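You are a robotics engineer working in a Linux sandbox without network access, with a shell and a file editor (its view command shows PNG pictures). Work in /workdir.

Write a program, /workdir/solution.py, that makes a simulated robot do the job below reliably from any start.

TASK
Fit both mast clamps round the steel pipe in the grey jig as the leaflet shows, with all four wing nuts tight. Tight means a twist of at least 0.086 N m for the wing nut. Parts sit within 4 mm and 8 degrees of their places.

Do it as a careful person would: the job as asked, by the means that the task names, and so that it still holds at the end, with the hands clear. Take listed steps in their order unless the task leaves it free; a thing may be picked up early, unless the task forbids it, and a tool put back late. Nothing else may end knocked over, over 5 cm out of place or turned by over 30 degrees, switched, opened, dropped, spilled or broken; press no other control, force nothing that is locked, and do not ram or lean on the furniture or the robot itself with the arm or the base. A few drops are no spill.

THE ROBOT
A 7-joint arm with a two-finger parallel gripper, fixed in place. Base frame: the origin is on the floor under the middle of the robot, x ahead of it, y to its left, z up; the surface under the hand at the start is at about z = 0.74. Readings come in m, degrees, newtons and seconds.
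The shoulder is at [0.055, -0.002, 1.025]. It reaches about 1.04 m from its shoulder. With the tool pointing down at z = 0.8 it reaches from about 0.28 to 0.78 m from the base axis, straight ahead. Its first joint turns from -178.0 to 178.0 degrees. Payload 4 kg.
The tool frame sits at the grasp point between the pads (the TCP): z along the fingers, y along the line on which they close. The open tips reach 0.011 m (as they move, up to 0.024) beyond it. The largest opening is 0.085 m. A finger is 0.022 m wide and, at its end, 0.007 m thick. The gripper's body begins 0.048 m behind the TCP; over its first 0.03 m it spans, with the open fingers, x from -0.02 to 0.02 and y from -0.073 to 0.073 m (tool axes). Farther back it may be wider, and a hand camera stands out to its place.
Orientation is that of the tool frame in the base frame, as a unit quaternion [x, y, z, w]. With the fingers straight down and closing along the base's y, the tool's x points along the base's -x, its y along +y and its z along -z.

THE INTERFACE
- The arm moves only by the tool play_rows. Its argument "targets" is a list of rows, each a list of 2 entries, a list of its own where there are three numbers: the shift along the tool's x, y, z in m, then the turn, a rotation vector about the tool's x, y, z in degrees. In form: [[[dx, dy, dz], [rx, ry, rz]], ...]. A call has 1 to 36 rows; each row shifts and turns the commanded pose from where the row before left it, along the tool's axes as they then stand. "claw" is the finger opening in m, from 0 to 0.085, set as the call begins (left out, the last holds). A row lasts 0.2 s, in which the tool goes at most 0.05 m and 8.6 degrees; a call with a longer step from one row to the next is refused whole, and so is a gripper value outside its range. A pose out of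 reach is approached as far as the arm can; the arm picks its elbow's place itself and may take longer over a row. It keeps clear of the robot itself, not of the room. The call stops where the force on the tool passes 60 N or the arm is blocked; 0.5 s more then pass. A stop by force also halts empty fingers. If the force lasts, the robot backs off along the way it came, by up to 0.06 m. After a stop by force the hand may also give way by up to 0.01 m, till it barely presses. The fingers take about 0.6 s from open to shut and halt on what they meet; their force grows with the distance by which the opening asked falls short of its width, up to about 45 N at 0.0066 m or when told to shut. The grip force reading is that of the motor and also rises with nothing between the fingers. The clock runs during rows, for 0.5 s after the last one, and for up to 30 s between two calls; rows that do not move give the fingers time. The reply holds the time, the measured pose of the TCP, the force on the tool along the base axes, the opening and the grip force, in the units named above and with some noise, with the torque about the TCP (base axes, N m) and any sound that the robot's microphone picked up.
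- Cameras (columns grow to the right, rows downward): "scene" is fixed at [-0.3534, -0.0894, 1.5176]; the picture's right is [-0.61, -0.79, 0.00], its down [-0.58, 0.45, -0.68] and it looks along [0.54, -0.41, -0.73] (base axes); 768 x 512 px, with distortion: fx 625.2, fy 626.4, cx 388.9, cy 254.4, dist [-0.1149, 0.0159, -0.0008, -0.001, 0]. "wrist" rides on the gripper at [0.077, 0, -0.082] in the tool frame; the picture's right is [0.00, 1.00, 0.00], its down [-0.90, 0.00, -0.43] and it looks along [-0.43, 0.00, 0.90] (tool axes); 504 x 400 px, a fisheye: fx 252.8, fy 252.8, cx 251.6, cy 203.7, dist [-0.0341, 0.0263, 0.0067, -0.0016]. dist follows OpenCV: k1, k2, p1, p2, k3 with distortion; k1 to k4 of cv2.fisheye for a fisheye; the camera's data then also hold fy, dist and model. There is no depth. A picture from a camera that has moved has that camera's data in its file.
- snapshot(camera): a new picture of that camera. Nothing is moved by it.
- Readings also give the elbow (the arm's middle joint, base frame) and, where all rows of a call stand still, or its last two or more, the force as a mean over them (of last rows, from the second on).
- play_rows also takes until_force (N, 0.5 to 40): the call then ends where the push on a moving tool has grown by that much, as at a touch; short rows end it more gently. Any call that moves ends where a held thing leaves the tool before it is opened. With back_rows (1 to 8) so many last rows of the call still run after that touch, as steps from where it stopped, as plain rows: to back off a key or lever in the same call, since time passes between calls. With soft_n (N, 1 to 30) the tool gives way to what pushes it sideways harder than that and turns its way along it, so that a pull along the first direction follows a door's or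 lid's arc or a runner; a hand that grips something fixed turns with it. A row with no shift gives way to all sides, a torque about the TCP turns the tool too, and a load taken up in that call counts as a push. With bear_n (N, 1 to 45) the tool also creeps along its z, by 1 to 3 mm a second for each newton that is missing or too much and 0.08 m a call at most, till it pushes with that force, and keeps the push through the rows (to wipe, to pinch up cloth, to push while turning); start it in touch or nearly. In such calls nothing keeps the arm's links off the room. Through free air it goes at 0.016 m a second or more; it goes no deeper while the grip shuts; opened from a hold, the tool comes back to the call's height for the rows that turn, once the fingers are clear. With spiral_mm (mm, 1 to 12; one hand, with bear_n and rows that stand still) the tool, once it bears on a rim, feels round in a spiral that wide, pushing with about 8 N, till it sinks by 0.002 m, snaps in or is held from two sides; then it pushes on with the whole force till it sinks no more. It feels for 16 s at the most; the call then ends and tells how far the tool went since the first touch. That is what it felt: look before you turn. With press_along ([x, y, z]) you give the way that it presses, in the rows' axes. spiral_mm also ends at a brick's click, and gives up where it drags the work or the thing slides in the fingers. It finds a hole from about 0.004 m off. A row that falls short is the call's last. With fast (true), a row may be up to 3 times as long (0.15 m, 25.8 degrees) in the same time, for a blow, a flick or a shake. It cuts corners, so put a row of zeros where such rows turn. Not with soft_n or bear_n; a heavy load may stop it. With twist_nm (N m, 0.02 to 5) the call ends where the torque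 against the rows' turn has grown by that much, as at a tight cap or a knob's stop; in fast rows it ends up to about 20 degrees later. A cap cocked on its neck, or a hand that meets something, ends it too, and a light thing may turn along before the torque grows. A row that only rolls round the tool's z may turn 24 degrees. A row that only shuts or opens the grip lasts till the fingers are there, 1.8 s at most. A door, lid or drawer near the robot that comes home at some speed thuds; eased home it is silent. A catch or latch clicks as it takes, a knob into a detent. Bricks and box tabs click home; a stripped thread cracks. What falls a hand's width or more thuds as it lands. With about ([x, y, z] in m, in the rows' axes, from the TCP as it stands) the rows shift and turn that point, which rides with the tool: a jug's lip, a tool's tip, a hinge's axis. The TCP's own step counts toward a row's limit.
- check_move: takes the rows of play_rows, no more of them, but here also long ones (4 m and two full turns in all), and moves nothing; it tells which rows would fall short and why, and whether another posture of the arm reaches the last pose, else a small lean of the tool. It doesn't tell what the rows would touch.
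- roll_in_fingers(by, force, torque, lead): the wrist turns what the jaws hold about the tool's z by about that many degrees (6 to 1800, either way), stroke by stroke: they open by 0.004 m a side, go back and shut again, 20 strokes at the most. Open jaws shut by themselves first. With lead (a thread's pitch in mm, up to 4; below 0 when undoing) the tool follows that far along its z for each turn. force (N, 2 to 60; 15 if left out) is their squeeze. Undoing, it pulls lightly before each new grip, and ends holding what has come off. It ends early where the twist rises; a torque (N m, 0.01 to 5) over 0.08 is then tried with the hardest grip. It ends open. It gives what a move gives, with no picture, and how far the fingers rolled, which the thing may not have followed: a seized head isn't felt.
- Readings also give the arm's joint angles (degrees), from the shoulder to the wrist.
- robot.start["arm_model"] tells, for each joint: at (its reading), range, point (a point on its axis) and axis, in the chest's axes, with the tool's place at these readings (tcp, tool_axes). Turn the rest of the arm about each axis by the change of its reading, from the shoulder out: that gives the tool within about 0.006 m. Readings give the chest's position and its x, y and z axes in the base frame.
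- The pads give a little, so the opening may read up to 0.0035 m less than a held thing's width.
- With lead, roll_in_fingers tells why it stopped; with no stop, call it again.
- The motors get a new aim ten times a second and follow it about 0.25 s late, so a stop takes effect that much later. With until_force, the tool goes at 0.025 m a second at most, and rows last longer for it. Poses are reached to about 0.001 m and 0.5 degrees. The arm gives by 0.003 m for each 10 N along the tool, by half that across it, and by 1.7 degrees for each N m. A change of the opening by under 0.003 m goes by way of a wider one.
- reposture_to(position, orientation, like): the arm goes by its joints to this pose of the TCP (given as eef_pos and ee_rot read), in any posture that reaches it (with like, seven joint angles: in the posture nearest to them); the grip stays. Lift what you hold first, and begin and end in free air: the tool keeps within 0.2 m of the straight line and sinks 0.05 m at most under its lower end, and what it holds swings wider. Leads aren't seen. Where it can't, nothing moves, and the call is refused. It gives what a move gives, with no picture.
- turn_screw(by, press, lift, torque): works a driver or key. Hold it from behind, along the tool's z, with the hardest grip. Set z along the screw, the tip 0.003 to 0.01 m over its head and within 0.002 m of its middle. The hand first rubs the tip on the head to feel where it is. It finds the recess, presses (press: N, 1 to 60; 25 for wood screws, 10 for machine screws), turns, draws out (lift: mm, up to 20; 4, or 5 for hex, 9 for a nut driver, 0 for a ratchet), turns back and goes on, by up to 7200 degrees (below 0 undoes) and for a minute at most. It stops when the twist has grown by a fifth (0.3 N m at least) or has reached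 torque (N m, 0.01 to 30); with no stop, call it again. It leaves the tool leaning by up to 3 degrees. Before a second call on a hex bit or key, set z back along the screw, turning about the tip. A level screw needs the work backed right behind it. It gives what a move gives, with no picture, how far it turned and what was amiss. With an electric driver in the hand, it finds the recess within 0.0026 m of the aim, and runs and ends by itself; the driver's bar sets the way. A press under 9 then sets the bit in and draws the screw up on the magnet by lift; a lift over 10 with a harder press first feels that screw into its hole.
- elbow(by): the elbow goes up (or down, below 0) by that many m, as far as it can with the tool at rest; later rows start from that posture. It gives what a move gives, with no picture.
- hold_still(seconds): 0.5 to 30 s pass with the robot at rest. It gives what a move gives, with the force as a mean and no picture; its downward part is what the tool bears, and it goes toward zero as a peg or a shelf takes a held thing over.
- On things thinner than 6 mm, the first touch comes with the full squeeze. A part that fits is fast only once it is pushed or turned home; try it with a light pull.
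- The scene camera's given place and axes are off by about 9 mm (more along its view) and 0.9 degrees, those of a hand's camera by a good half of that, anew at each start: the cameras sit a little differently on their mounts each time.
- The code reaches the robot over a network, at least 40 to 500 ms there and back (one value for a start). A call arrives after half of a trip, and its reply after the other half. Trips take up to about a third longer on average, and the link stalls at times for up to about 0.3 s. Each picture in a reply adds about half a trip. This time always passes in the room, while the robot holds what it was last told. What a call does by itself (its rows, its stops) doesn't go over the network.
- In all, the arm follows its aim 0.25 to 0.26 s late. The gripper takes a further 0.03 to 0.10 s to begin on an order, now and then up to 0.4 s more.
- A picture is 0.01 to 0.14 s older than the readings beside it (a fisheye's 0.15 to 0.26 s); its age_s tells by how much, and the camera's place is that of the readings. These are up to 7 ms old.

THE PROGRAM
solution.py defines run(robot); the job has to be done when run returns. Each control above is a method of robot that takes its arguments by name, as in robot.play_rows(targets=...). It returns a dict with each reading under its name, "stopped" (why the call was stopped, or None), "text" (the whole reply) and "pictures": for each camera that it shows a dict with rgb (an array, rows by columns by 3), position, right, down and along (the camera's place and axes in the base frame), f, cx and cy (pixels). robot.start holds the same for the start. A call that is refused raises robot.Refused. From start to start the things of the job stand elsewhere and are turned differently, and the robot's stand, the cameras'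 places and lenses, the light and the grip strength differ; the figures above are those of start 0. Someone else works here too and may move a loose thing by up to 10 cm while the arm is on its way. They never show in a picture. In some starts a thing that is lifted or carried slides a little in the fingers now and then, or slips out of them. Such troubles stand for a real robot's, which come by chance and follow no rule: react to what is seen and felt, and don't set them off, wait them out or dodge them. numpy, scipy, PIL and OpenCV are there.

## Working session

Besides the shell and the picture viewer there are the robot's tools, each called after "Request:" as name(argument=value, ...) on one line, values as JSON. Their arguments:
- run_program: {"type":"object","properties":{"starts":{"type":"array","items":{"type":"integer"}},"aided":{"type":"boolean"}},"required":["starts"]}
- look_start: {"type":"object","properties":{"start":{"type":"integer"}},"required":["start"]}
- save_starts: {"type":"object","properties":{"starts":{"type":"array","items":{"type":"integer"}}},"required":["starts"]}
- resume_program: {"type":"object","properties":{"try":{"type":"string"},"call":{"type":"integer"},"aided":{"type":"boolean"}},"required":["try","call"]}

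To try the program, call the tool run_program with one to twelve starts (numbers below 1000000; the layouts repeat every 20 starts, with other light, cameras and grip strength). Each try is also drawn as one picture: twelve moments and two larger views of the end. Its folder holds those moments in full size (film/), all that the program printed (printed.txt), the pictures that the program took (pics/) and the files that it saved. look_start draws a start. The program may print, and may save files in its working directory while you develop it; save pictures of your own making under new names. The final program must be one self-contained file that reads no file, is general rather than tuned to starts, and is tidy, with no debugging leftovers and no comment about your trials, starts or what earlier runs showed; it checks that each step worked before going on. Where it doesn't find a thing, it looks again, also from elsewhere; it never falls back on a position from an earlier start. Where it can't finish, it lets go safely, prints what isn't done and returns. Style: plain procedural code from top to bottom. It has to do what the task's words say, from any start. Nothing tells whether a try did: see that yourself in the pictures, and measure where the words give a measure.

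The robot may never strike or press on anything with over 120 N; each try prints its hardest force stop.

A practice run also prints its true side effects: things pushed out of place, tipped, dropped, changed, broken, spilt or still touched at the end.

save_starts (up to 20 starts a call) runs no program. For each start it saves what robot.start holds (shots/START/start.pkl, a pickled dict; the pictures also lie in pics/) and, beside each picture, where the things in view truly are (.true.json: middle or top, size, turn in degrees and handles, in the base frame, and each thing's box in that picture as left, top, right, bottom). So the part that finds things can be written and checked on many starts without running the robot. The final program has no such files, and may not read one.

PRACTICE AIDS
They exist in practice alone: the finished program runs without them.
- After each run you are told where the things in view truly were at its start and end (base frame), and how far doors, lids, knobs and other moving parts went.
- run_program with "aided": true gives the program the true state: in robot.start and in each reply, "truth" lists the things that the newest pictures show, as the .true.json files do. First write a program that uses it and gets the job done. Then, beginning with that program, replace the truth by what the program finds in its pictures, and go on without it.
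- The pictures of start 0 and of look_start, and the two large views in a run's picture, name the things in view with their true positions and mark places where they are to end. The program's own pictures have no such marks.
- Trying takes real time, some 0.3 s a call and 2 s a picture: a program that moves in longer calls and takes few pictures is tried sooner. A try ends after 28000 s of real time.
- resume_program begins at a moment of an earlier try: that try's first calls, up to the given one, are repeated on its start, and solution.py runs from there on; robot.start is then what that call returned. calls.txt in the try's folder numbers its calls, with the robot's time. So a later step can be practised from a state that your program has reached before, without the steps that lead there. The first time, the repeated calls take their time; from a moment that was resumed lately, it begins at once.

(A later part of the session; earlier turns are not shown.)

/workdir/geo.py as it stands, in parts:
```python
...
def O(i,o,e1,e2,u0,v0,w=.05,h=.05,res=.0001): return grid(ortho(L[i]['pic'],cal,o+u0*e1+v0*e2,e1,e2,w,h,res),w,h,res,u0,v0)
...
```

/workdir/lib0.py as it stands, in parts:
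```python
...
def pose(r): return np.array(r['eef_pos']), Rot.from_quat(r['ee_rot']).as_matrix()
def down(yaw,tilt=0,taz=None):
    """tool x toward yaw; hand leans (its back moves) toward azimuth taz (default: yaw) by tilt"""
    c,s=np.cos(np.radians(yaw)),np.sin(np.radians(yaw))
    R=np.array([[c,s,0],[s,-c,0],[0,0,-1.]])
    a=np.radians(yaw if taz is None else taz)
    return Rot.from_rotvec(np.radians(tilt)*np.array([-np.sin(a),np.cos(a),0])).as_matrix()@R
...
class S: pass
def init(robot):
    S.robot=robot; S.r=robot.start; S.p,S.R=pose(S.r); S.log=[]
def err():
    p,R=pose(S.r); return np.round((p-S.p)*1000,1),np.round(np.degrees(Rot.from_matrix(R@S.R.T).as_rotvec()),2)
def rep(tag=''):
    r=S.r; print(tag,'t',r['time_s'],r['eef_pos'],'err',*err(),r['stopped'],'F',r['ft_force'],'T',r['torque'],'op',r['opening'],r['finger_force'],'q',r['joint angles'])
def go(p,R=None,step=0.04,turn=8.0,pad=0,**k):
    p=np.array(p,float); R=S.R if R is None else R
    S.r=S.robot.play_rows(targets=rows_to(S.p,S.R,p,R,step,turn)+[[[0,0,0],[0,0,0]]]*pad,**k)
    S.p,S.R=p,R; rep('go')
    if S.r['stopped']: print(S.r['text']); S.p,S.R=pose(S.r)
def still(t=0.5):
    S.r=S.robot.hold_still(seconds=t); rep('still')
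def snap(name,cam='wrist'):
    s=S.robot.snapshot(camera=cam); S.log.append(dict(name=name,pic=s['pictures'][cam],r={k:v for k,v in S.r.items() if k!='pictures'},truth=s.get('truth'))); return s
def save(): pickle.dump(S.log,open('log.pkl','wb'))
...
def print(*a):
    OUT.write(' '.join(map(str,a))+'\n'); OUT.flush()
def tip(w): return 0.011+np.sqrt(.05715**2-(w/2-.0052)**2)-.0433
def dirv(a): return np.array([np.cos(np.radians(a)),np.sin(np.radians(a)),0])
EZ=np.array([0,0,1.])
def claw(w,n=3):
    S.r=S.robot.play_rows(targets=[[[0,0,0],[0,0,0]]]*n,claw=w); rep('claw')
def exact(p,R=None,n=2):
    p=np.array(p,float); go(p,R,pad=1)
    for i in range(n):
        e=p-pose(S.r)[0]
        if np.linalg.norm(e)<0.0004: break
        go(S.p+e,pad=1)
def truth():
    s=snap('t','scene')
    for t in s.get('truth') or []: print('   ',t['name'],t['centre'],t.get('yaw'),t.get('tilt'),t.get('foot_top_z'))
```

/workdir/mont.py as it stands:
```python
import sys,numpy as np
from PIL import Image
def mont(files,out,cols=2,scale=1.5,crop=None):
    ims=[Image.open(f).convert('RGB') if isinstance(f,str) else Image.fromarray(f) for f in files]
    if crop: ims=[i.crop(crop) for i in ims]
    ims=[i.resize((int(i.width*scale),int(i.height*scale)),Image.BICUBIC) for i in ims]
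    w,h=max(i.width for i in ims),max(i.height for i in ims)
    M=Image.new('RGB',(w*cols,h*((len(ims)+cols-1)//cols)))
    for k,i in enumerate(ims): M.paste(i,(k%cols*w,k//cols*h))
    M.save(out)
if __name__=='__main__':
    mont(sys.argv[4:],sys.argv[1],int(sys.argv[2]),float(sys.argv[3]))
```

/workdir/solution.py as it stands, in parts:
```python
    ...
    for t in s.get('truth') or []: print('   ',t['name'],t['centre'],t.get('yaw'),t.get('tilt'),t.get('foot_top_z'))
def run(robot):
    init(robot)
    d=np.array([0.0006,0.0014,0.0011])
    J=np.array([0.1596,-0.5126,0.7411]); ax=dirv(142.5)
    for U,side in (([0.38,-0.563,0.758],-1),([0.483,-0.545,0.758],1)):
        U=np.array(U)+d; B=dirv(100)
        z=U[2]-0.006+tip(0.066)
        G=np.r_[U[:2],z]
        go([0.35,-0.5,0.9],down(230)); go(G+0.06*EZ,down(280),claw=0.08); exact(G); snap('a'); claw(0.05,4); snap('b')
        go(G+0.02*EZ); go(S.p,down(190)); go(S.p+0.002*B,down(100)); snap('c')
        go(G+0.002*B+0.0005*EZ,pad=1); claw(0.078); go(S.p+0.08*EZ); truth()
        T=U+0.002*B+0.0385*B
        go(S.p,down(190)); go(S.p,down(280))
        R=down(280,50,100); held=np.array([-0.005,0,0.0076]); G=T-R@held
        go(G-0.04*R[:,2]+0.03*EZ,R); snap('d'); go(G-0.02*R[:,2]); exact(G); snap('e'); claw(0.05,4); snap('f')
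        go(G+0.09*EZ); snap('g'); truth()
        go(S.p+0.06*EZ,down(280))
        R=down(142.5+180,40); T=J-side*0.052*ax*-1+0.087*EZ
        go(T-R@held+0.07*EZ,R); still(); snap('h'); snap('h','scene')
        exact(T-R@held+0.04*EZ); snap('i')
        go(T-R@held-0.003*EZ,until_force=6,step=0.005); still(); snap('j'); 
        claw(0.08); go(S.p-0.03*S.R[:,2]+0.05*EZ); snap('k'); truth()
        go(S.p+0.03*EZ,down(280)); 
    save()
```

View /workdir/pics/a.png

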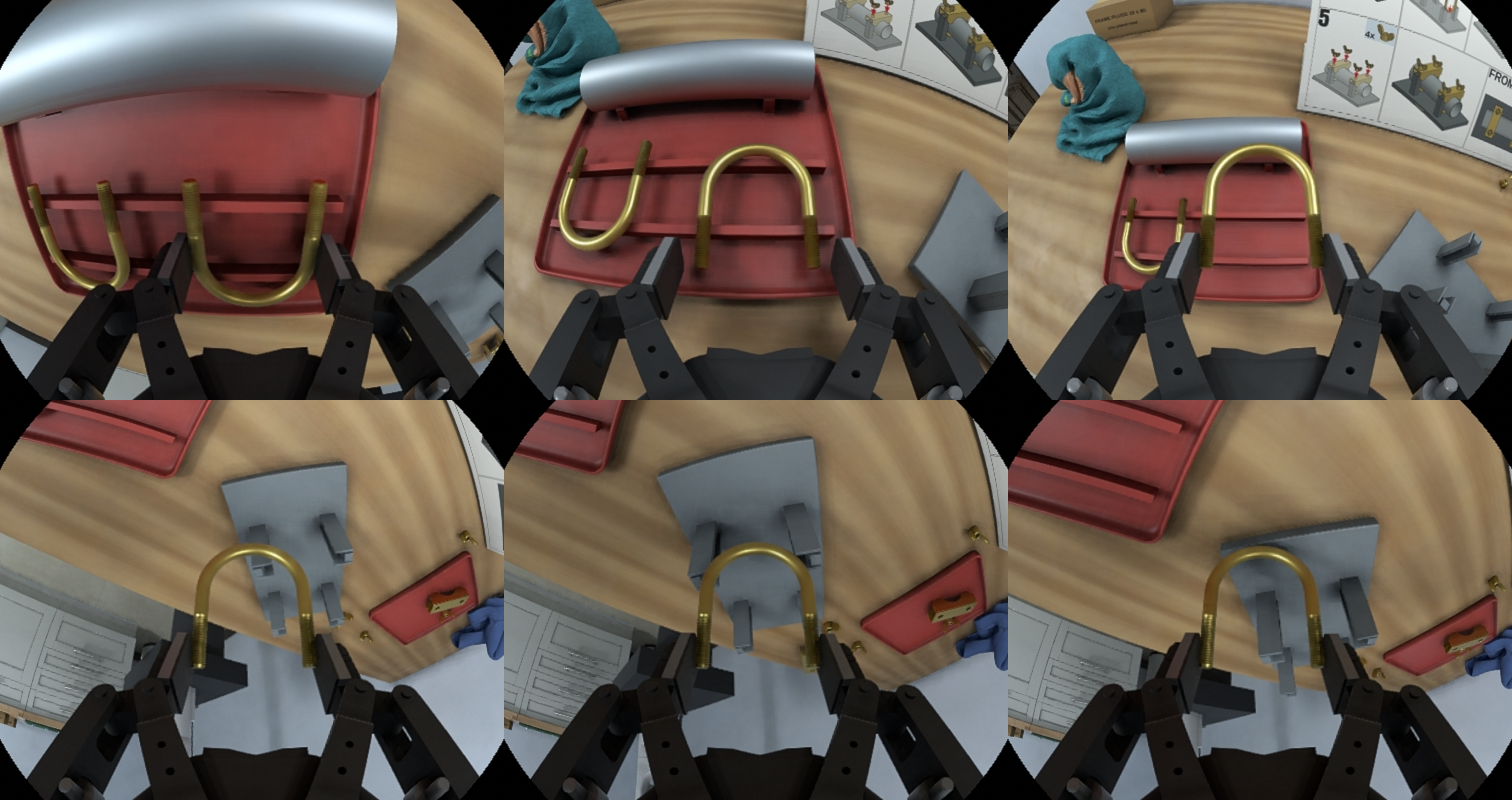

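View /workdir/pics/b.png

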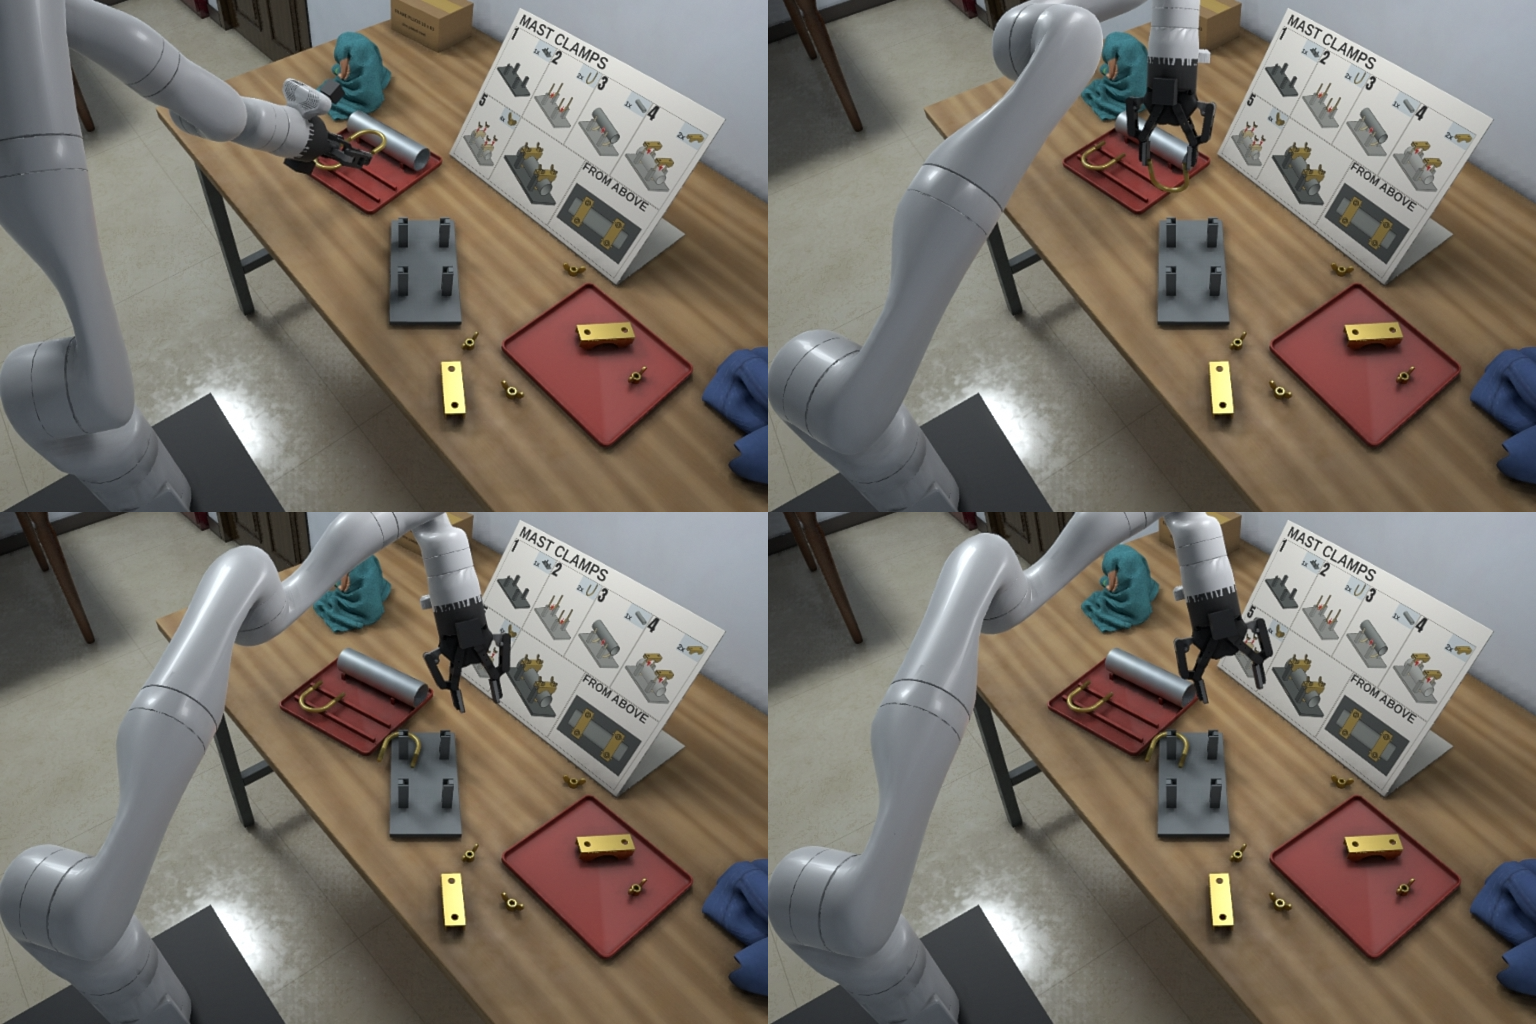

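```bash
cd /workdir; python3 - <<'E'
s=open('lib0.py').read()
s=s.replace("    if S.r['stopped']: print(S.r['text']); S.p,S.R=pose(S.r)\n","""    if S.r['stopped']: print(S.r['stopped']); S.p,S.R=pose(S.r)
    elif np.abs(err()[0]).max()>8 or np.abs(err()[1]).max()>3: print(S.r['text']); save(); raise SystemExit
""")
open('lib0.py','w').write(s)
s=open('solution.py').read(); s=s[s.index('def run('):]
s=s.replace("go(S.p+0.06*EZ,down(280))\n","go(S.p+0.06*EZ,down(280)); go([0.2,-0.5,0.93],down(200))\n").replace("down(142.5+180,40); T=J-side*0.052*ax*-1","down(142.5,40); T=J+side*0.052*ax").replace("go(S.p+0.03*EZ,down(280)); ","go(S.p+0.03*EZ,down(200)); ")
open('exp1.py','w').write(s)
E
cat lib0.py exp1.py > solution.py
```

```text
(no output)
```

Request:
run_program(starts=[0], aided=true)

```text
start 0: the program ran to its end; ended at 75 s after 56 calls; force stops 0; side effects: u bolt is still touched; picture: runs/006_start0/film.png
truly, at the start (base frame, m): grey clamp jig middle [0.159, -0.514, 0.773], turned 143.0 degrees; short steel pipe middle [0.449, -0.653, 0.77], turned -170.0 degrees; u-bolt middle [0.483, -0.545, 0.758], turned 100.0 degrees; pipe saddle middle [-0.113, -0.641, 0.756], turned -34.0 degrees; u-bolt middle [0.38, -0.563, 0.758], turned 100.0 degrees; pipe saddle middle [-0.045, -0.403, 0.752], turned 54.0 degrees; wing nut middle [0.004, -0.477, 0.75], turned 99.0 degrees; wing nut middle [-0.094, -0.47, 0.75], turned 13.0 degrees; wing nut middle [0.008, -0.708, 0.75], turned -143.0 degrees; wing nut middle [-0.188, -0.626, 0.754], turned -93.0 degrees; red pipe tray middle [0.439, -0.599, 0.749], turned -170.0 degrees
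truly, at the end (base frame, m): grey clamp jig middle [0.159, -0.514, 0.773], turned 143.0 degrees; short steel pipe middle [0.449, -0.653, 0.77], turned -170.0 degrees; u-bolt middle [0.484, -0.54, 0.777], turned 91.0 degrees; pipe saddle middle [-0.113, -0.641, 0.756], turned -34.0 degrees; u-bolt middle [0.201, -0.545, 0.79], turned -38.0 degrees; pipe saddle middle [-0.045, -0.403, 0.752], turned 54.0 degrees; wing nut middle [0.004, -0.477, 0.75], turned 99.0 degrees; wing nut middle [-0.094, -0.47, 0.75], turned 13.0 degrees; wing nut middle [0.008, -0.708, 0.75], turned -143.0 degrees; wing nut middle [-0.188, -0.626, 0.754], turned -93.0 degrees; red pipe tray middle [0.44, -0.599, 0.749], turned -170.0 degrees; teal t-shirt middle [0.669, -0.727, 0.777]; mast clamps leaflet middle [0.155, -0.838, 0.873], turned 180.0 degrees
```

```bash
cd /workdir; d=$(ls -d runs/* | tail -1); echo $d; grep -E 'u-bolt|jig|still|stop' $d/out.txt | cut -c1-210 | head -75; tail -1 $d/calls.txt; python3 - <<E
import pickle
from mont import *
L=pickle.load(open('$d/log.pkl','rb'))
mont([L[i]['pic']['rgb'] for i in (11,12,13,26,27,28)],'pics/a.png',3,1)
E
```

```text
runs/006_start0
    grey clamp jig [0.159, -0.514, 0.773] 143.0 0 [0.74, 0.806]
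    u-bolt [0.483, -0.545, 0.758] 100.0 90 [0.754, 0.762]
    u-bolt [0.381, -0.558, 0.758] -80.0 90 [0.754, 0.762]
    grey clamp jig [0.159, -0.514, 0.773] 143.0 0 [0.74, 0.806]
    u-bolt [0.483, -0.545, 0.758] 100.0 90 [0.754, 0.762]
    u-bolt [0.38, -0.557, 0.849] -91.0 90 [0.845, 0.853]
still t 46.3 [0.1939, -0.5387, 0.9005] err [-0.   0.2 -0.2] [-0.21  0.33  0.15] None F [0.5, 0.0, -0.4] T [0.0, 0.01, -0.04] op 0.0648 44.7 q [-78.6, 32.5, 20.9, 110.1, -77.5, 44.6, -61.0]
go t 50.8 [0.1933, -0.5393, 0.8307] err [-0.6 -0.4  3. ] [-0.11  0.03 -0.03] stopped in row 9: the force on the tool changed by as much as was asked; the commanded pose now lies on the row's line, as far along 
stopped in row 9: the force on the tool changed by as much as was asked; the commanded pose now lies on the row's line, as far along as the tool got
still t 51.9 [0.1934, -0.5393, 0.8307] err [0.1 0.  0. ] [ 0.03  0.1  -0.01] None F [-2.8, -0.5, 0.0] T [-0.05, 0.05, 0.04] op 0.0648 44.6 q [-81.9, 40.8, 16.6, 112.5, -90.5, 42.1, -45.6]
    grey clamp jig [0.159, -0.514, 0.773] 143.0 0 [0.74, 0.806]
    u-bolt [0.483, -0.545, 0.758] 100.0 90 [0.754, 0.762]
    u-bolt [0.201, -0.545, 0.79] -38.0 2 [0.751, 0.829]
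56 75.0 s play_rowsTraceback (most recent call last):
  File "<stdin>", line 4, in <module>
IndexError: list index out of range
```

View /workdir/pics/a.png

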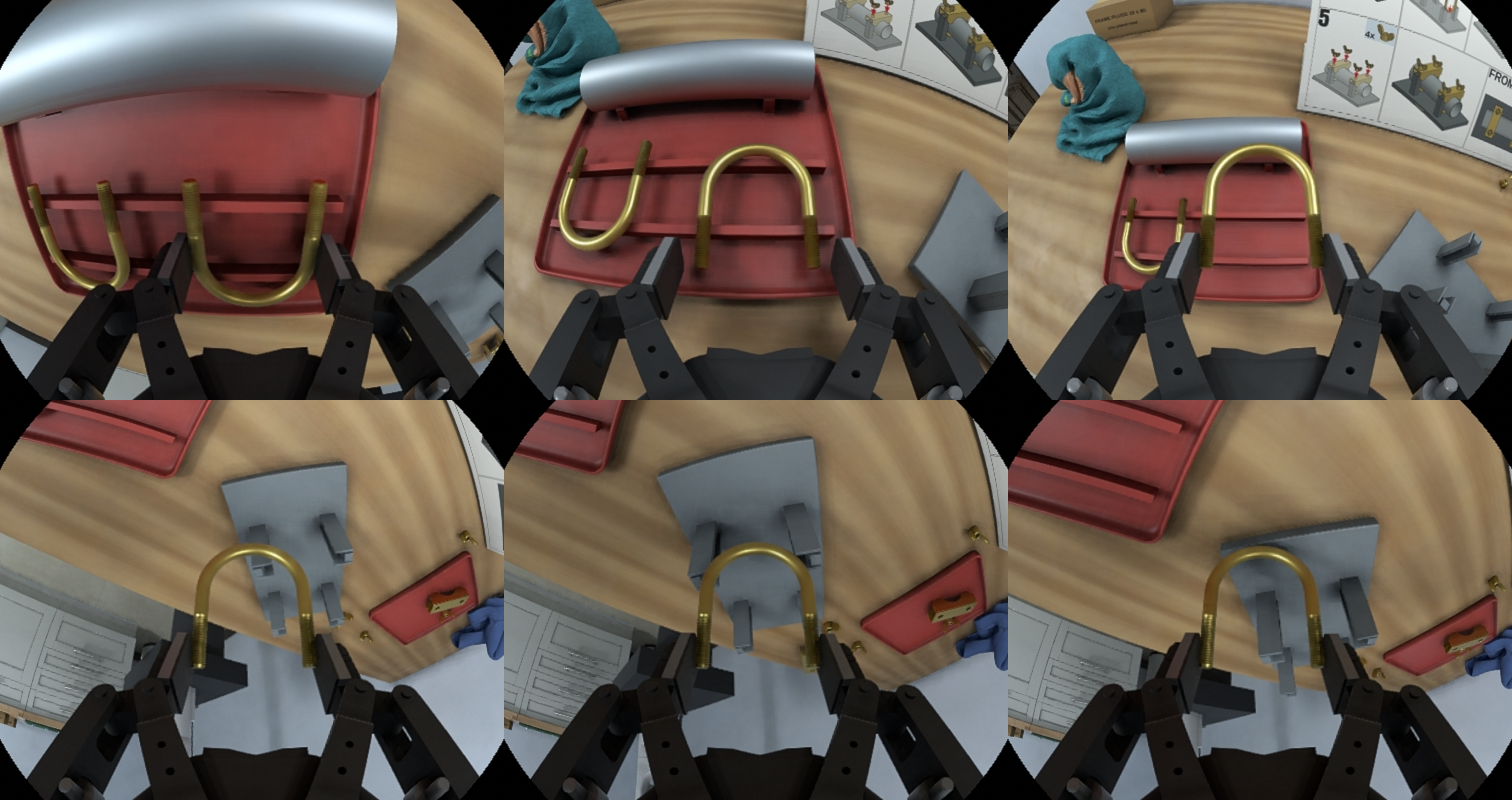

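```bash
cd /workdir; d=$(ls -d runs/* | tail -1); tail -16 $d/out.txt | cut -c1-420; python3 - <<E
import pickle
from mont import *
L=pickle.load(open('$d/log.pkl','rb'))
mont([L[i]['pic']['rgb'] for i in (11,12,13)],'pics/a.png',3,1)
E
```

```text
go t 68.0 [0.4842, -0.5428, 0.7913] err [0.6 0.8 0.6] [ 0.09 -0.07 -0.02] None F [0.2, 0.3, -0.3] T [-0.01, 0.01, 0.04] op 0.0648 45.3 q [-48.9, 67.0, 11.2, 39.5, -10.9, 74.2, -23.6]
go t 71.0 [0.4854, -0.5423, 0.79] err [ 1.8  1.3 -0.7] [ 0.01 -0.11 -0.02] None F [0.5, 0.3, -0.6] T [-0.01, 0.0, -0.02] op 0.0648 44.7 q [-44.4, 68.0, 26.3, 40.0, -25.2, 75.7, -108.5]
go t 75.0 [0.4841, -0.5395, 0.79] err [ 0.8  2.1 -0.7] [0.16 0.01 9.38] None F [0.2, -0.3, -1.2] T [0.01, 0.02, -0.04] op 0.0648 44.6 q [-32.9, 83.5, 93.5, 42.0, -88.2, 97.4, -175.3]
time_s: 75.0
eef_pos: [0.4841, -0.5395, 0.79]
ee_rot: [0.578, 0.816, 0.001, -0.001]
ft_force: [0.2, -0.3, -1.2]
torque: [0.01, 0.02, -0.04]
opening: 0.0648
finger_force: 44.6
joint angles: [-32.9, 83.5, 93.5, 42.0, -88.2, 97.4, -175.3]
elbow: [0.4051, -0.2373, 1.0616]
out of reach, approached as far as the arm can: row 12 (row 12: joint 7 at its end (1 is at the shoulder); short by 0.0 m and 7.0 degrees)
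joints allow a turn about the tool's z of: [0.0, -350.0]
chest position: [0.0001, -0.0002, 1.0248]
chest axes: [[1.0, 0.0, 0.0], [0.0, 1.0, 0.0], [0.0, 0.0, 1.0]]
```

View /workdir/pics/a.png

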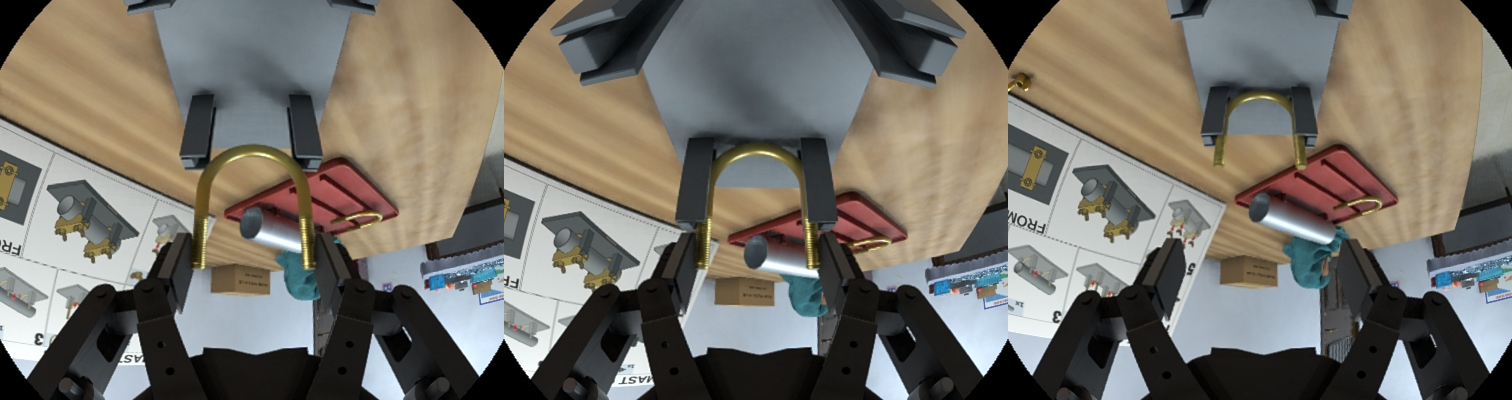

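```bash
cd /workdir; tail -5 runs/006_start0/calls.txt; cat > exp2.py <<'E'
def run(robot):
    init(robot)
    d=np.array([0.0006,0.0014,0.0011])
    J=np.array([0.1596,-0.5126,0.7411]); ax=dirv(142.5); ay=dirv(232.5)
    for U,side in (([0.483,-0.545,0.758],1),):
        U=np.array(U)+d; B=dirv(100)
        z=U[2]-0.006+tip(0.066)
        G=np.r_[U[:2],z]
        go(S.p,down(370)); go(S.p+0.002*B,down(100))
        go(G+0.002*B+0.0005*EZ,pad=1); claw(0.078); go(S.p+0.08*EZ)
        T=U+0.002*B+0.0385*B
        go(S.p,down(370)); go(S.p,down(280))
        R=down(280,50,100); held=np.array([-0.005,0,0.0076]); G=T-R@held
        go(G-0.04*R[:,2]+0.03*EZ,R); go(G-0.02*R[:,2]); exact(G); claw(0.05,4)
        go(G+0.09*EZ)
        go(S.p+0.06*EZ,down(280)); go([0.2,-0.5,0.93],down(200))
        R=down(142.5,40); T=J+side*0.052*ax+0.087*EZ
        go(T-R@held+0.07*EZ,R)
        exact(T-R@held+0.04*EZ); snap('i')
        go(T-R@held-0.003*EZ,until_force=6,step=0.005); still(); snap('j'); 
        claw(0.08); go(S.p-0.03*S.R[:,2]+0.05*EZ); snap('k'); truth()
        go(S.p+0.03*EZ,down(200)); 
    P=np.array([0.449,-0.653,0.77])+d
    R=down(370,12,100); held=np.array([0,0,0.008]); G=P-R@held
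    go([0.3,-0.5,0.9],down(290),claw=0.085); go(G-0.08*R[:,2],R); still(); snap('p'); exact(G); claw(0.03,4); snap('p2')
    go(G-0.1*R[:,2]); R=down(322.5); G=J+0.042*EZ-R@held; go(G+0.09*EZ,R); exact(G+0.075*EZ); snap('p3')
    go(G-0.004*EZ,until_force=8,step=0.006); still(); snap('p4'); claw(0.065); go(S.p+0.1*EZ); snap('p5'); truth()
    for A,yaw,side in (([-0.045,-0.403,0.764],324,1),([-0.113,-0.641,0.768],236,-1)):
        A=np.array(A)+d; held=np.array([0,0,tip(0.028)-0.007]); R=down(yaw); G=A-R@held
        go(G+0.1*EZ,R,claw=0.045); exact(G); claw(0.015); go(G+0.12*EZ); snap('s')
        R=down(232.5); G=J+side*0.052*ax+0.088*EZ-R@held
        go(G+0.04*EZ,R); exact(G+0.028*EZ); snap('s2')
        go(G-0.02*EZ,until_force=6,step=0.004); still(); snap('s3'); claw(0.045); go(S.p+0.06*EZ); still(); snap('s4'); truth()
    save()
E
cat lib0.py exp2.py > solution.py
```

```text
52 66.8 s play_rows
53 66.9 s snapshot
54 68.0 s play_rows
55 71.0 s play_rows
56 75.0 s play_rows
```

Request:
resume_program(try="006_start0", call=54, aided=true)

```text
start 0: the program ran to its end; ended at 185 s after 88 calls; force stops 0; side effects: none; picture: runs/007_start0/film.png
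truly, at the start (base frame, m): grey clamp jig middle [0.159, -0.514, 0.773], turned 143.0 degrees; short steel pipe middle [0.449, -0.653, 0.77], turned -170.0 degrees; u-bolt middle [0.483, -0.545, 0.758], turned 100.0 degrees; pipe saddle middle [-0.113, -0.641, 0.756], turned -34.0 degrees; u-bolt middle [0.38, -0.563, 0.758], turned 100.0 degrees; pipe saddle middle [-0.045, -0.403, 0.752], turned 54.0 degrees; wing nut middle [0.004, -0.477, 0.75], turned 99.0 degrees; wing nut middle [-0.094, -0.47, 0.75], turned 13.0 degrees; wing nut middle [0.008, -0.708, 0.75], turned -143.0 degrees; wing nut middle [-0.188, -0.626, 0.754], turned -93.0 degrees; red pipe tray middle [0.439, -0.599, 0.749], turned -170.0 degrees
truly, at the end (base frame, m): grey clamp jig middle [0.159, -0.514, 0.773], turned 143.0 degrees; short steel pipe middle [0.159, -0.514, 0.784], turned 143.0 degrees; u-bolt middle [0.118, -0.483, 0.79], turned -37.0 degrees; pipe saddle middle [0.2, -0.545, 0.807], turned -37.0 degrees; u-bolt middle [0.2, -0.546, 0.79], turned -37.0 degrees; pipe saddle middle [0.119, -0.483, 0.807], turned -37.0 degrees; wing nut middle [0.004, -0.477, 0.75], turned 99.0 degrees; wing nut middle [-0.094, -0.47, 0.75], turned 13.0 degrees; wing nut middle [0.008, -0.708, 0.75], turned -143.0 degrees; wing nut middle [-0.188, -0.626, 0.754], turned -93.0 degrees; red pipe tray middle [0.439, -0.596, 0.749], turned -170.0 degrees; mast clamps leaflet middle [0.155, -0.838, 0.873], turned 180.0 degrees; red saddle tray middle [-0.13, -0.608, 0.746], turned 180.0 degrees
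```

```bash
cd /workdir; d=$(ls -d runs/* | tail -1); echo $d; grep -E 'u-bolt|jig|still|stop|saddle|pipe|claw' $d/out.txt | grep -v tray | cut -c1-170 | head -75; tail -1 $d/calls.txt; python3 - <<E
import pickle
from mont import *
L=pickle.load(open('$d/log.pkl','rb'))
mont([l['pic']['rgb'] for l in L if l['name'] in ('p3','p5','s2','s4')],'pics/a.png',3,1)
E
```

```text
runs/007_start0
claw t 75.5 [0.485, -0.5415, 0.7731] err [1.7 0.1 1.9] [-0.22 -0.26 -0.18] None F [0.3, -0.5, -0.7] T [-0.01, -0.02, 0.0] op 0.0786 0.1 q [-57.7, 69.1, -19.4, 40.8, 19.0,
claw t 90.1 [0.4763, -0.5013, 0.7682] err [ 0.5 -0.3  1.4] [ 0.16 -0.19 -0.06] None F [1.4, 0.1, 0.8] T [0.01, 0.03, 0.01] op 0.0649 44.8 q [-6.3, 65.7, 46.9, 104.3, -2.4
go t 104.9 [0.1106, -0.4759, 0.8326] err [-0.8 -0.3  4.9] [-0.29  0.05 -0.24] stopped in row 9: the force on the tool changed by as much as was asked; the commanded pose 
stopped in row 9: the force on the tool changed by as much as was asked; the commanded pose now lies on the row's line, as far along as the tool got
still t 106.0 [0.1107, -0.4758, 0.8326] err [0.1 0.1 0. ] [-0.07  0.14 -0.05] None F [-3.0, -1.9, 0.1] T [-0.04, 0.08, 0.01] op 0.0649 45.0 q [-94.4, 37.4, 17.2, 122.1, -
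claw t 108.1 [0.1135, -0.4755, 0.8327] err [2.9 0.4 0.1] [ 0.28 -0.1  -0.13] None F [-0.8, 0.2, 0.1] T [0.0, -0.01, 0.02] op 0.0802 0.0 q [-94.2, 37.5, 17.1, 122.0, -87.1
    grey clamp jig [0.159, -0.514, 0.773] 143.0 0 [0.74, 0.806]
    short steel pipe [0.449, -0.653, 0.77] -170.0 8 [0.743, 0.797]
    u-bolt [0.118, -0.482, 0.79] -37.0 2 [0.751, 0.829]
    pipe saddle [-0.113, -0.641, 0.756] -34.0 0 [0.744, 0.768]
    u-bolt [0.201, -0.545, 0.79] -37.0 1 [0.751, 0.829]
    pipe saddle [-0.045, -0.403, 0.752] 54.0 0 [0.74, 0.764]
still t 119.5 [0.4484, -0.6333, 0.8573] err [2.  0.3 0.1] [ 0.16 -0.31  0.07] None F [0.1, 0.1, 0.0] T [-0.02, -0.04, 0.0] op 0.0852 0.0 q [-59.5, 63.2, -9.8, 37.5, 14.3,
claw t 125.1 [0.4489, -0.6506, 0.7787] err [ 3.3  1.4 -0.7] [ 0.05 -0.32  0.07] None F [0.9, -1.7, 1.2] T [-0.06, -0.04, -0.04] op 0.0476 44.4 q [-59.9, 70.4, -9.1, 35.9,
go t 136.3 [0.159, -0.5143, 0.7933] err [-0.6 -1.7  6.2] [-0.25 -0.03  0.3 ] stopped in row 14: the force on the tool changed by as much as was asked; the commanded pose 
stopped in row 14: the force on the tool changed by as much as was asked; the commanded pose now lies on the row's line, as far along as the tool got
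still t 137.5 [0.159, -0.5144, 0.7933] err [ 0.  -0.1  0. ] [0. 0. 0.] None F [-0.8, -0.9, -2.6] T [0.01, 0.01, 0.01] op 0.0476 44.5 q [-81.2, 45.1, -3.3, 89.3, 3.3, 45.5
claw t 139.2 [0.159, -0.5143, 0.7933] err [0. 0. 0.] [ 0.04  0.11 -0.  ] None F [-1.5, 0.3, 0.5] T [0.01, 0.01, -0.02] op 0.0646 0.0 q [-81.2, 45.1, -3.3, 89.2, 3.3, 45.5
    grey clamp jig [0.159, -0.514, 0.773] 143.0 0 [0.74, 0.806]
    short steel pipe [0.159, -0.514, 0.784] 143.0 5 [0.758, 0.81]
    u-bolt [0.118, -0.483, 0.79] -37.0 4 [0.749, 0.831]
    pipe saddle [-0.113, -0.641, 0.756] -34.0 0 [0.744, 0.768]
    u-bolt [0.201, -0.546, 0.79] -37.0 3 [0.75, 0.83]
    pipe saddle [-0.045, -0.403, 0.752] 54.0 0 [0.74, 0.764]
claw t 145.8 [-0.0444, -0.4016, 0.7831] err [-0.   0.   0.8] [-0.04  0.25  0.25] None F [-0.1, -0.6, 1.6] T [-0.07, 0.0, 0.0] op 0.0278 45.1 q [-106.4, 36.9, -2.6, 112.1,
go t 156.4 [0.118, -0.4826, 0.8498] err [-0.3 -1.7 23.5] [-0.05  0.1  -0.14] stopped in row 9: the force on the tool changed by as much as was asked; the commanded pose n
stopped in row 9: the force on the tool changed by as much as was asked; the commanded pose now lies on the row's line, as far along as the tool got
still t 157.6 [0.1185, -0.4819, 0.8509] err [0.5 0.7 1.1] [0. 0. 0.] None F [0.0, -0.2, -1.8] T [0.0, -0.01, 0.02] op 0.0278 44.9 q [-72.0, 36.4, 17.4, 95.3, -13.3, 50.2,
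claw t 159.2 [0.1184, -0.4819, 0.8509] err [0.4 0.7 1.1] [0. 0. 0.] None F [0.5, -0.1, -0.6] T [0.01, 0.03, 0.02] op 0.0453 0.1 q [-72.0, 36.4, 17.4, 95.3, -13.3, 50.2, -
still t 161.5 [0.1166, -0.4805, 0.9124] err [-1.4  2.1  2.6] [0. 0. 0.] None F [0.4, -0.2, 0.1] T [-0.03, -0.03, 0.01] op 0.0453 0.1 q [-71.0, 31.3, 19.2, 91.2, -11.4, 59
    grey clamp jig [0.159, -0.514, 0.773] 143.0 0 [0.74, 0.806]
    short steel pipe [0.159, -0.514, 0.784] 143.0 5 [0.758, 0.81]
    u-bolt [0.118, -0.482, 0.79] -37.0 3 [0.75, 0.83]
    pipe saddle [-0.113, -0.641, 0.756] -34.0 0 [0.744, 0.768]
    u-bolt [0.2, -0.546, 0.79] -37.0 3 [0.75, 0.83]
    pipe saddle [0.119, -0.482, 0.807] -37.0 2 [0.793, 0.821]
claw t 169.1 [-0.112, -0.6395, 0.7856] err [-0.4  2.1  0.2] [0.1  0.05 0.1 ] None F [-0.6, 0.4, -0.1] T [0.0, 0.0, 0.03] op 0.0284 44.7 q [-98.7, 63.0, 17.5, 50.9, -16.7,
go t 179.7 [0.2008, -0.5442, 0.8368] err [-0.1  0.1 10.5] [-0.2   0.15  0.12] stopped in row 12: the force on the tool changed by as much as was asked; the commanded pose
stopped in row 12: the force on the tool changed by as much as was asked; the commanded pose now lies on the row's line, as far along as the tool got
still t 180.8 [0.2015, -0.5438, 0.8369] err [0.7 0.4 0.1] [0.  0.  0.1] None F [-0.1, 0.4, 0.5] T [-0.02, 0.08, 0.01] op 0.0284 44.6 q [-65.5, 45.9, 18.2, 78.9, -15.2, 57
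claw t 182.5 [0.2014, -0.5438, 0.8369] err [0.6 0.4 0.1] [ 0.41 -0.31  0.1 ] None F [-0.3, 0.1, -0.1] T [0.0, -0.01, 0.02] op 0.0448 0.3 q [-65.9, 46.1, 17.9, 78.5, -15.4
still t 184.7 [0.201, -0.5433, 0.8961] err [ 0.2  0.9 -0.7] [ 0.41 -0.31  0.1 ] None F [-0.7, 0.0, 0.1] T [0.02, 0.0, 0.0] op 0.0448 0.0 q [-65.4, 42.0, 19.2, 74.6, -14.2
    grey clamp jig [0.159, -0.514, 0.773] 143.0 0 [0.74, 0.806]
    short steel pipe [0.159, -0.514, 0.784] 143.0 5 [0.758, 0.81]
    u-bolt [0.118, -0.483, 0.79] -37.0 3 [0.75, 0.83]
    pipe saddle [0.2, -0.545, 0.807] -37.0 1 [0.794, 0.82]
    u-bolt [0.2, -0.546, 0.79] -37.0 3 [0.75, 0.83]
    pipe saddle [0.119, -0.483, 0.807] -37.0 2 [0.793, 0.821]
142 185.1 s snapshot
```

View /workdir/pics/a.png

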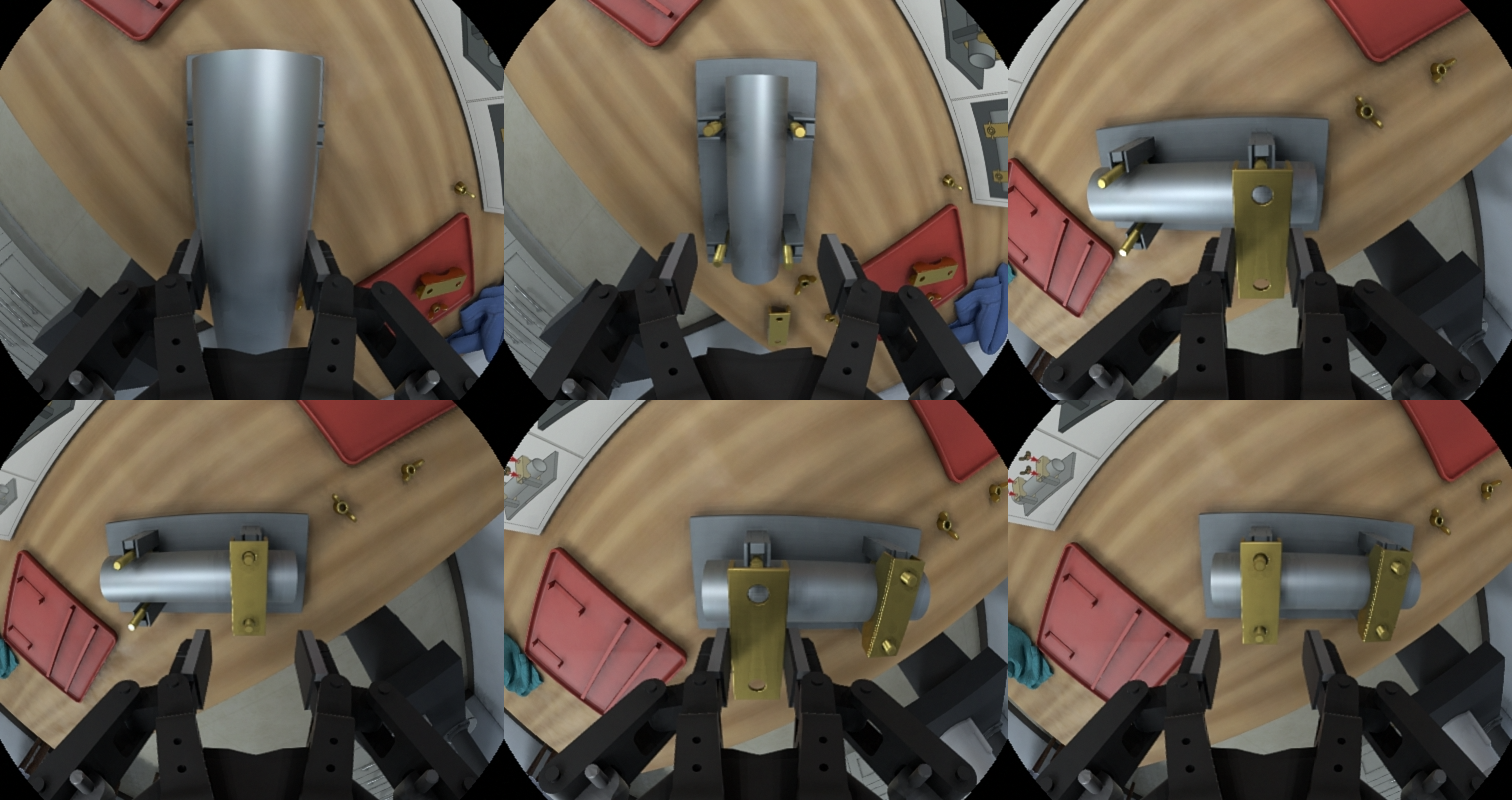

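```bash
cd /workdir; cat > exp3.py <<'E'
def run(robot):
    init(robot)
    J=np.array([0.1596,-0.5126,0.7411]); ax=dirv(142.5); ay=dirv(232.5)
    for side in (1,-1):
        for yaw,off in ((232.5,0.077),(232.5,0.03),(322.5,0.077),(322.5,0.0)):
            go(J+side*0.052*ax+0.125*EZ-off*dirv(yaw),down(yaw)); still(); snap('v')
    save()
E
cat lib0.py exp3.py > solution.py
```

```text
(no output)
```

Request:
resume_program(try="007_start0", call=141, aided=true)

```text
start 0: the program ran to its end; ended at 211 s after 24 calls; force stops 0; side effects: none; picture: runs/008_start0/film.png
truly, at the start (base frame, m): grey clamp jig middle [0.159, -0.514, 0.773], turned 143.0 degrees; short steel pipe middle [0.449, -0.653, 0.77], turned -170.0 degrees; u-bolt middle [0.483, -0.545, 0.758], turned 100.0 degrees; pipe saddle middle [-0.113, -0.641, 0.756], turned -34.0 degrees; u-bolt middle [0.38, -0.563, 0.758], turned 100.0 degrees; pipe saddle middle [-0.045, -0.403, 0.752], turned 54.0 degrees; wing nut middle [0.004, -0.477, 0.75], turned 99.0 degrees; wing nut middle [-0.094, -0.47, 0.75], turned 13.0 degrees; wing nut middle [0.008, -0.708, 0.75], turned -143.0 degrees; wing nut middle [-0.188, -0.626, 0.754], turned -93.0 degrees; red pipe tray middle [0.439, -0.599, 0.749], turned -170.0 degrees
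truly, at the end (base frame, m): grey clamp jig middle [0.159, -0.514, 0.773], turned 143.0 degrees; short steel pipe middle [0.159, -0.514, 0.784], turned 143.0 degrees; u-bolt middle [0.118, -0.482, 0.79], turned -37.0 degrees; pipe saddle middle [0.2, -0.545, 0.807], turned -37.0 degrees; u-bolt middle [0.2, -0.545, 0.79], turned -37.0 degrees; pipe saddle middle [0.12, -0.483, 0.807], turned -37.0 degrees; wing nut middle [0.004, -0.477, 0.75], turned 99.0 degrees; wing nut middle [-0.094, -0.47, 0.75], turned 13.0 degrees; wing nut middle [0.008, -0.708, 0.75], turned -143.0 degrees; wing nut middle [-0.188, -0.626, 0.754], turned -93.0 degrees; red pipe tray middle [0.439, -0.595, 0.749], turned -170.0 degrees; mast clamps leaflet middle [0.155, -0.838, 0.873], turned 180.0 degrees; red saddle tray middle [-0.13, -0.608, 0.746], turned 180.0 degrees
```

```bash
cd /workdir; d=$(ls -d runs/* | tail -1); echo $d; tail -1 $d/calls.txt; python3 - <<E
import geo
from geo import *
geo.L=pickle.load(open('$d/log.pkl','rb'))
mont([O(i,J+.088*ez,ex,ey,.052*(1 if i<4 else -1),0,.05,.1,.00014) for i in range(8)],'pics/a.png',4,1)
E
```

```text
runs/008_start0
165 211.0 s snapshot
```

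View /workdir/pics/a.png

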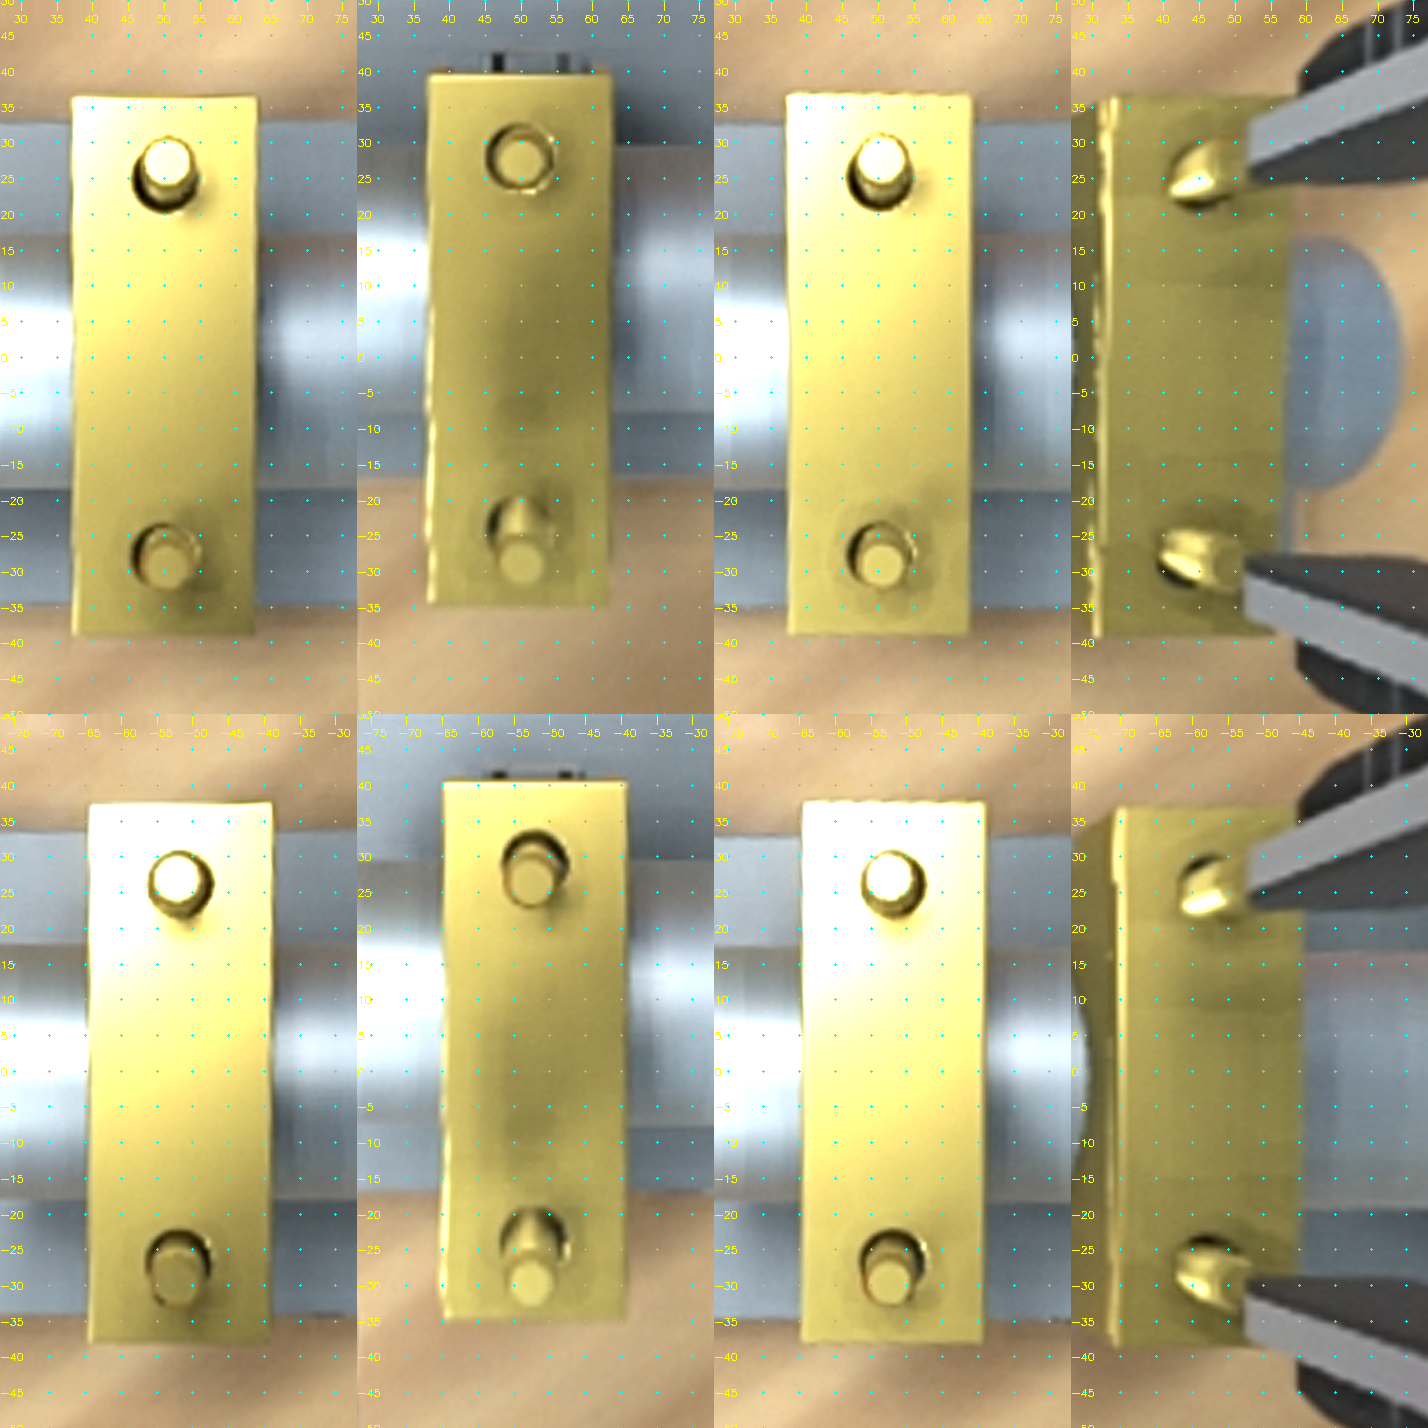

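```bash
cd /workdir; cat > exp4.py <<'E'
def txt():
    print('   >>',' | '.join(l for l in S.r['text'].split('\n') if l.split(':')[0] not in ('time_s','eef_pos','ee_rot','ft_force','torque','opening','finger_force','joint angles','elbow','chest position','chest axes')))
def sync(): S.p,S.R=pose(S.r)
def run(robot):
    init(robot)
    d=np.array([0.0006,0.0014,0.0011])
    J=np.array([0.1596,-0.5126,0.7411]); ax=dirv(142.5); ay=dirv(232.5)
    for N,yaw,w,h,leg in (([0.004,-0.477,0.74],279,0.0155,0.002,(.0504,.0274)),([-0.094,-0.47,0.74],283,0.038,0.006,(-.0523,.0267))):
        N=np.array(N)+d; held=np.array([0,0,tip(w)+h]); R=down(yaw); G=N-R@held
        go(S.p+0.03*EZ); go(G+0.11*EZ,R,claw=w+0.016); exact(G+0.015*EZ); exact(G); snap('n'); claw(w-0.01); go(G+0.12*EZ); snap('n1')
        R=down(232.5); T=J+leg[0]*ax+leg[1]*ay+0.088*EZ; G=T-R@held
        go(G+0.03*EZ,R); exact(G+0.006*EZ); snap('n2')
        go(G-0.008*EZ,until_force=3,step=0.002); still(); snap('n3'); print('depth',(pose(S.r)[0]-G)*1e3)
        S.r=robot.play_rows(targets=[[[0,0,0],[0,0,0]]]*4,bear_n=6,spiral_mm=3); rep('spiral'); txt(); sync(); print('depth',(pose(S.r)[0]-G)*1e3); snap('n4')
        for i in range(3):
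            S.r=robot.roll_in_fingers(by=1080,force=20,torque=0.13,lead=1.25); rep('roll'); txt(); sync(); print('depth',(pose(S.r)[0]-G)*1e3); snap('n5')
        claw(w+0.02); go(S.p+0.05*EZ); truth(); snap('n6')
    save()
E
cat lib0.py exp4.py > solution.py
```

```text
(no output)
```

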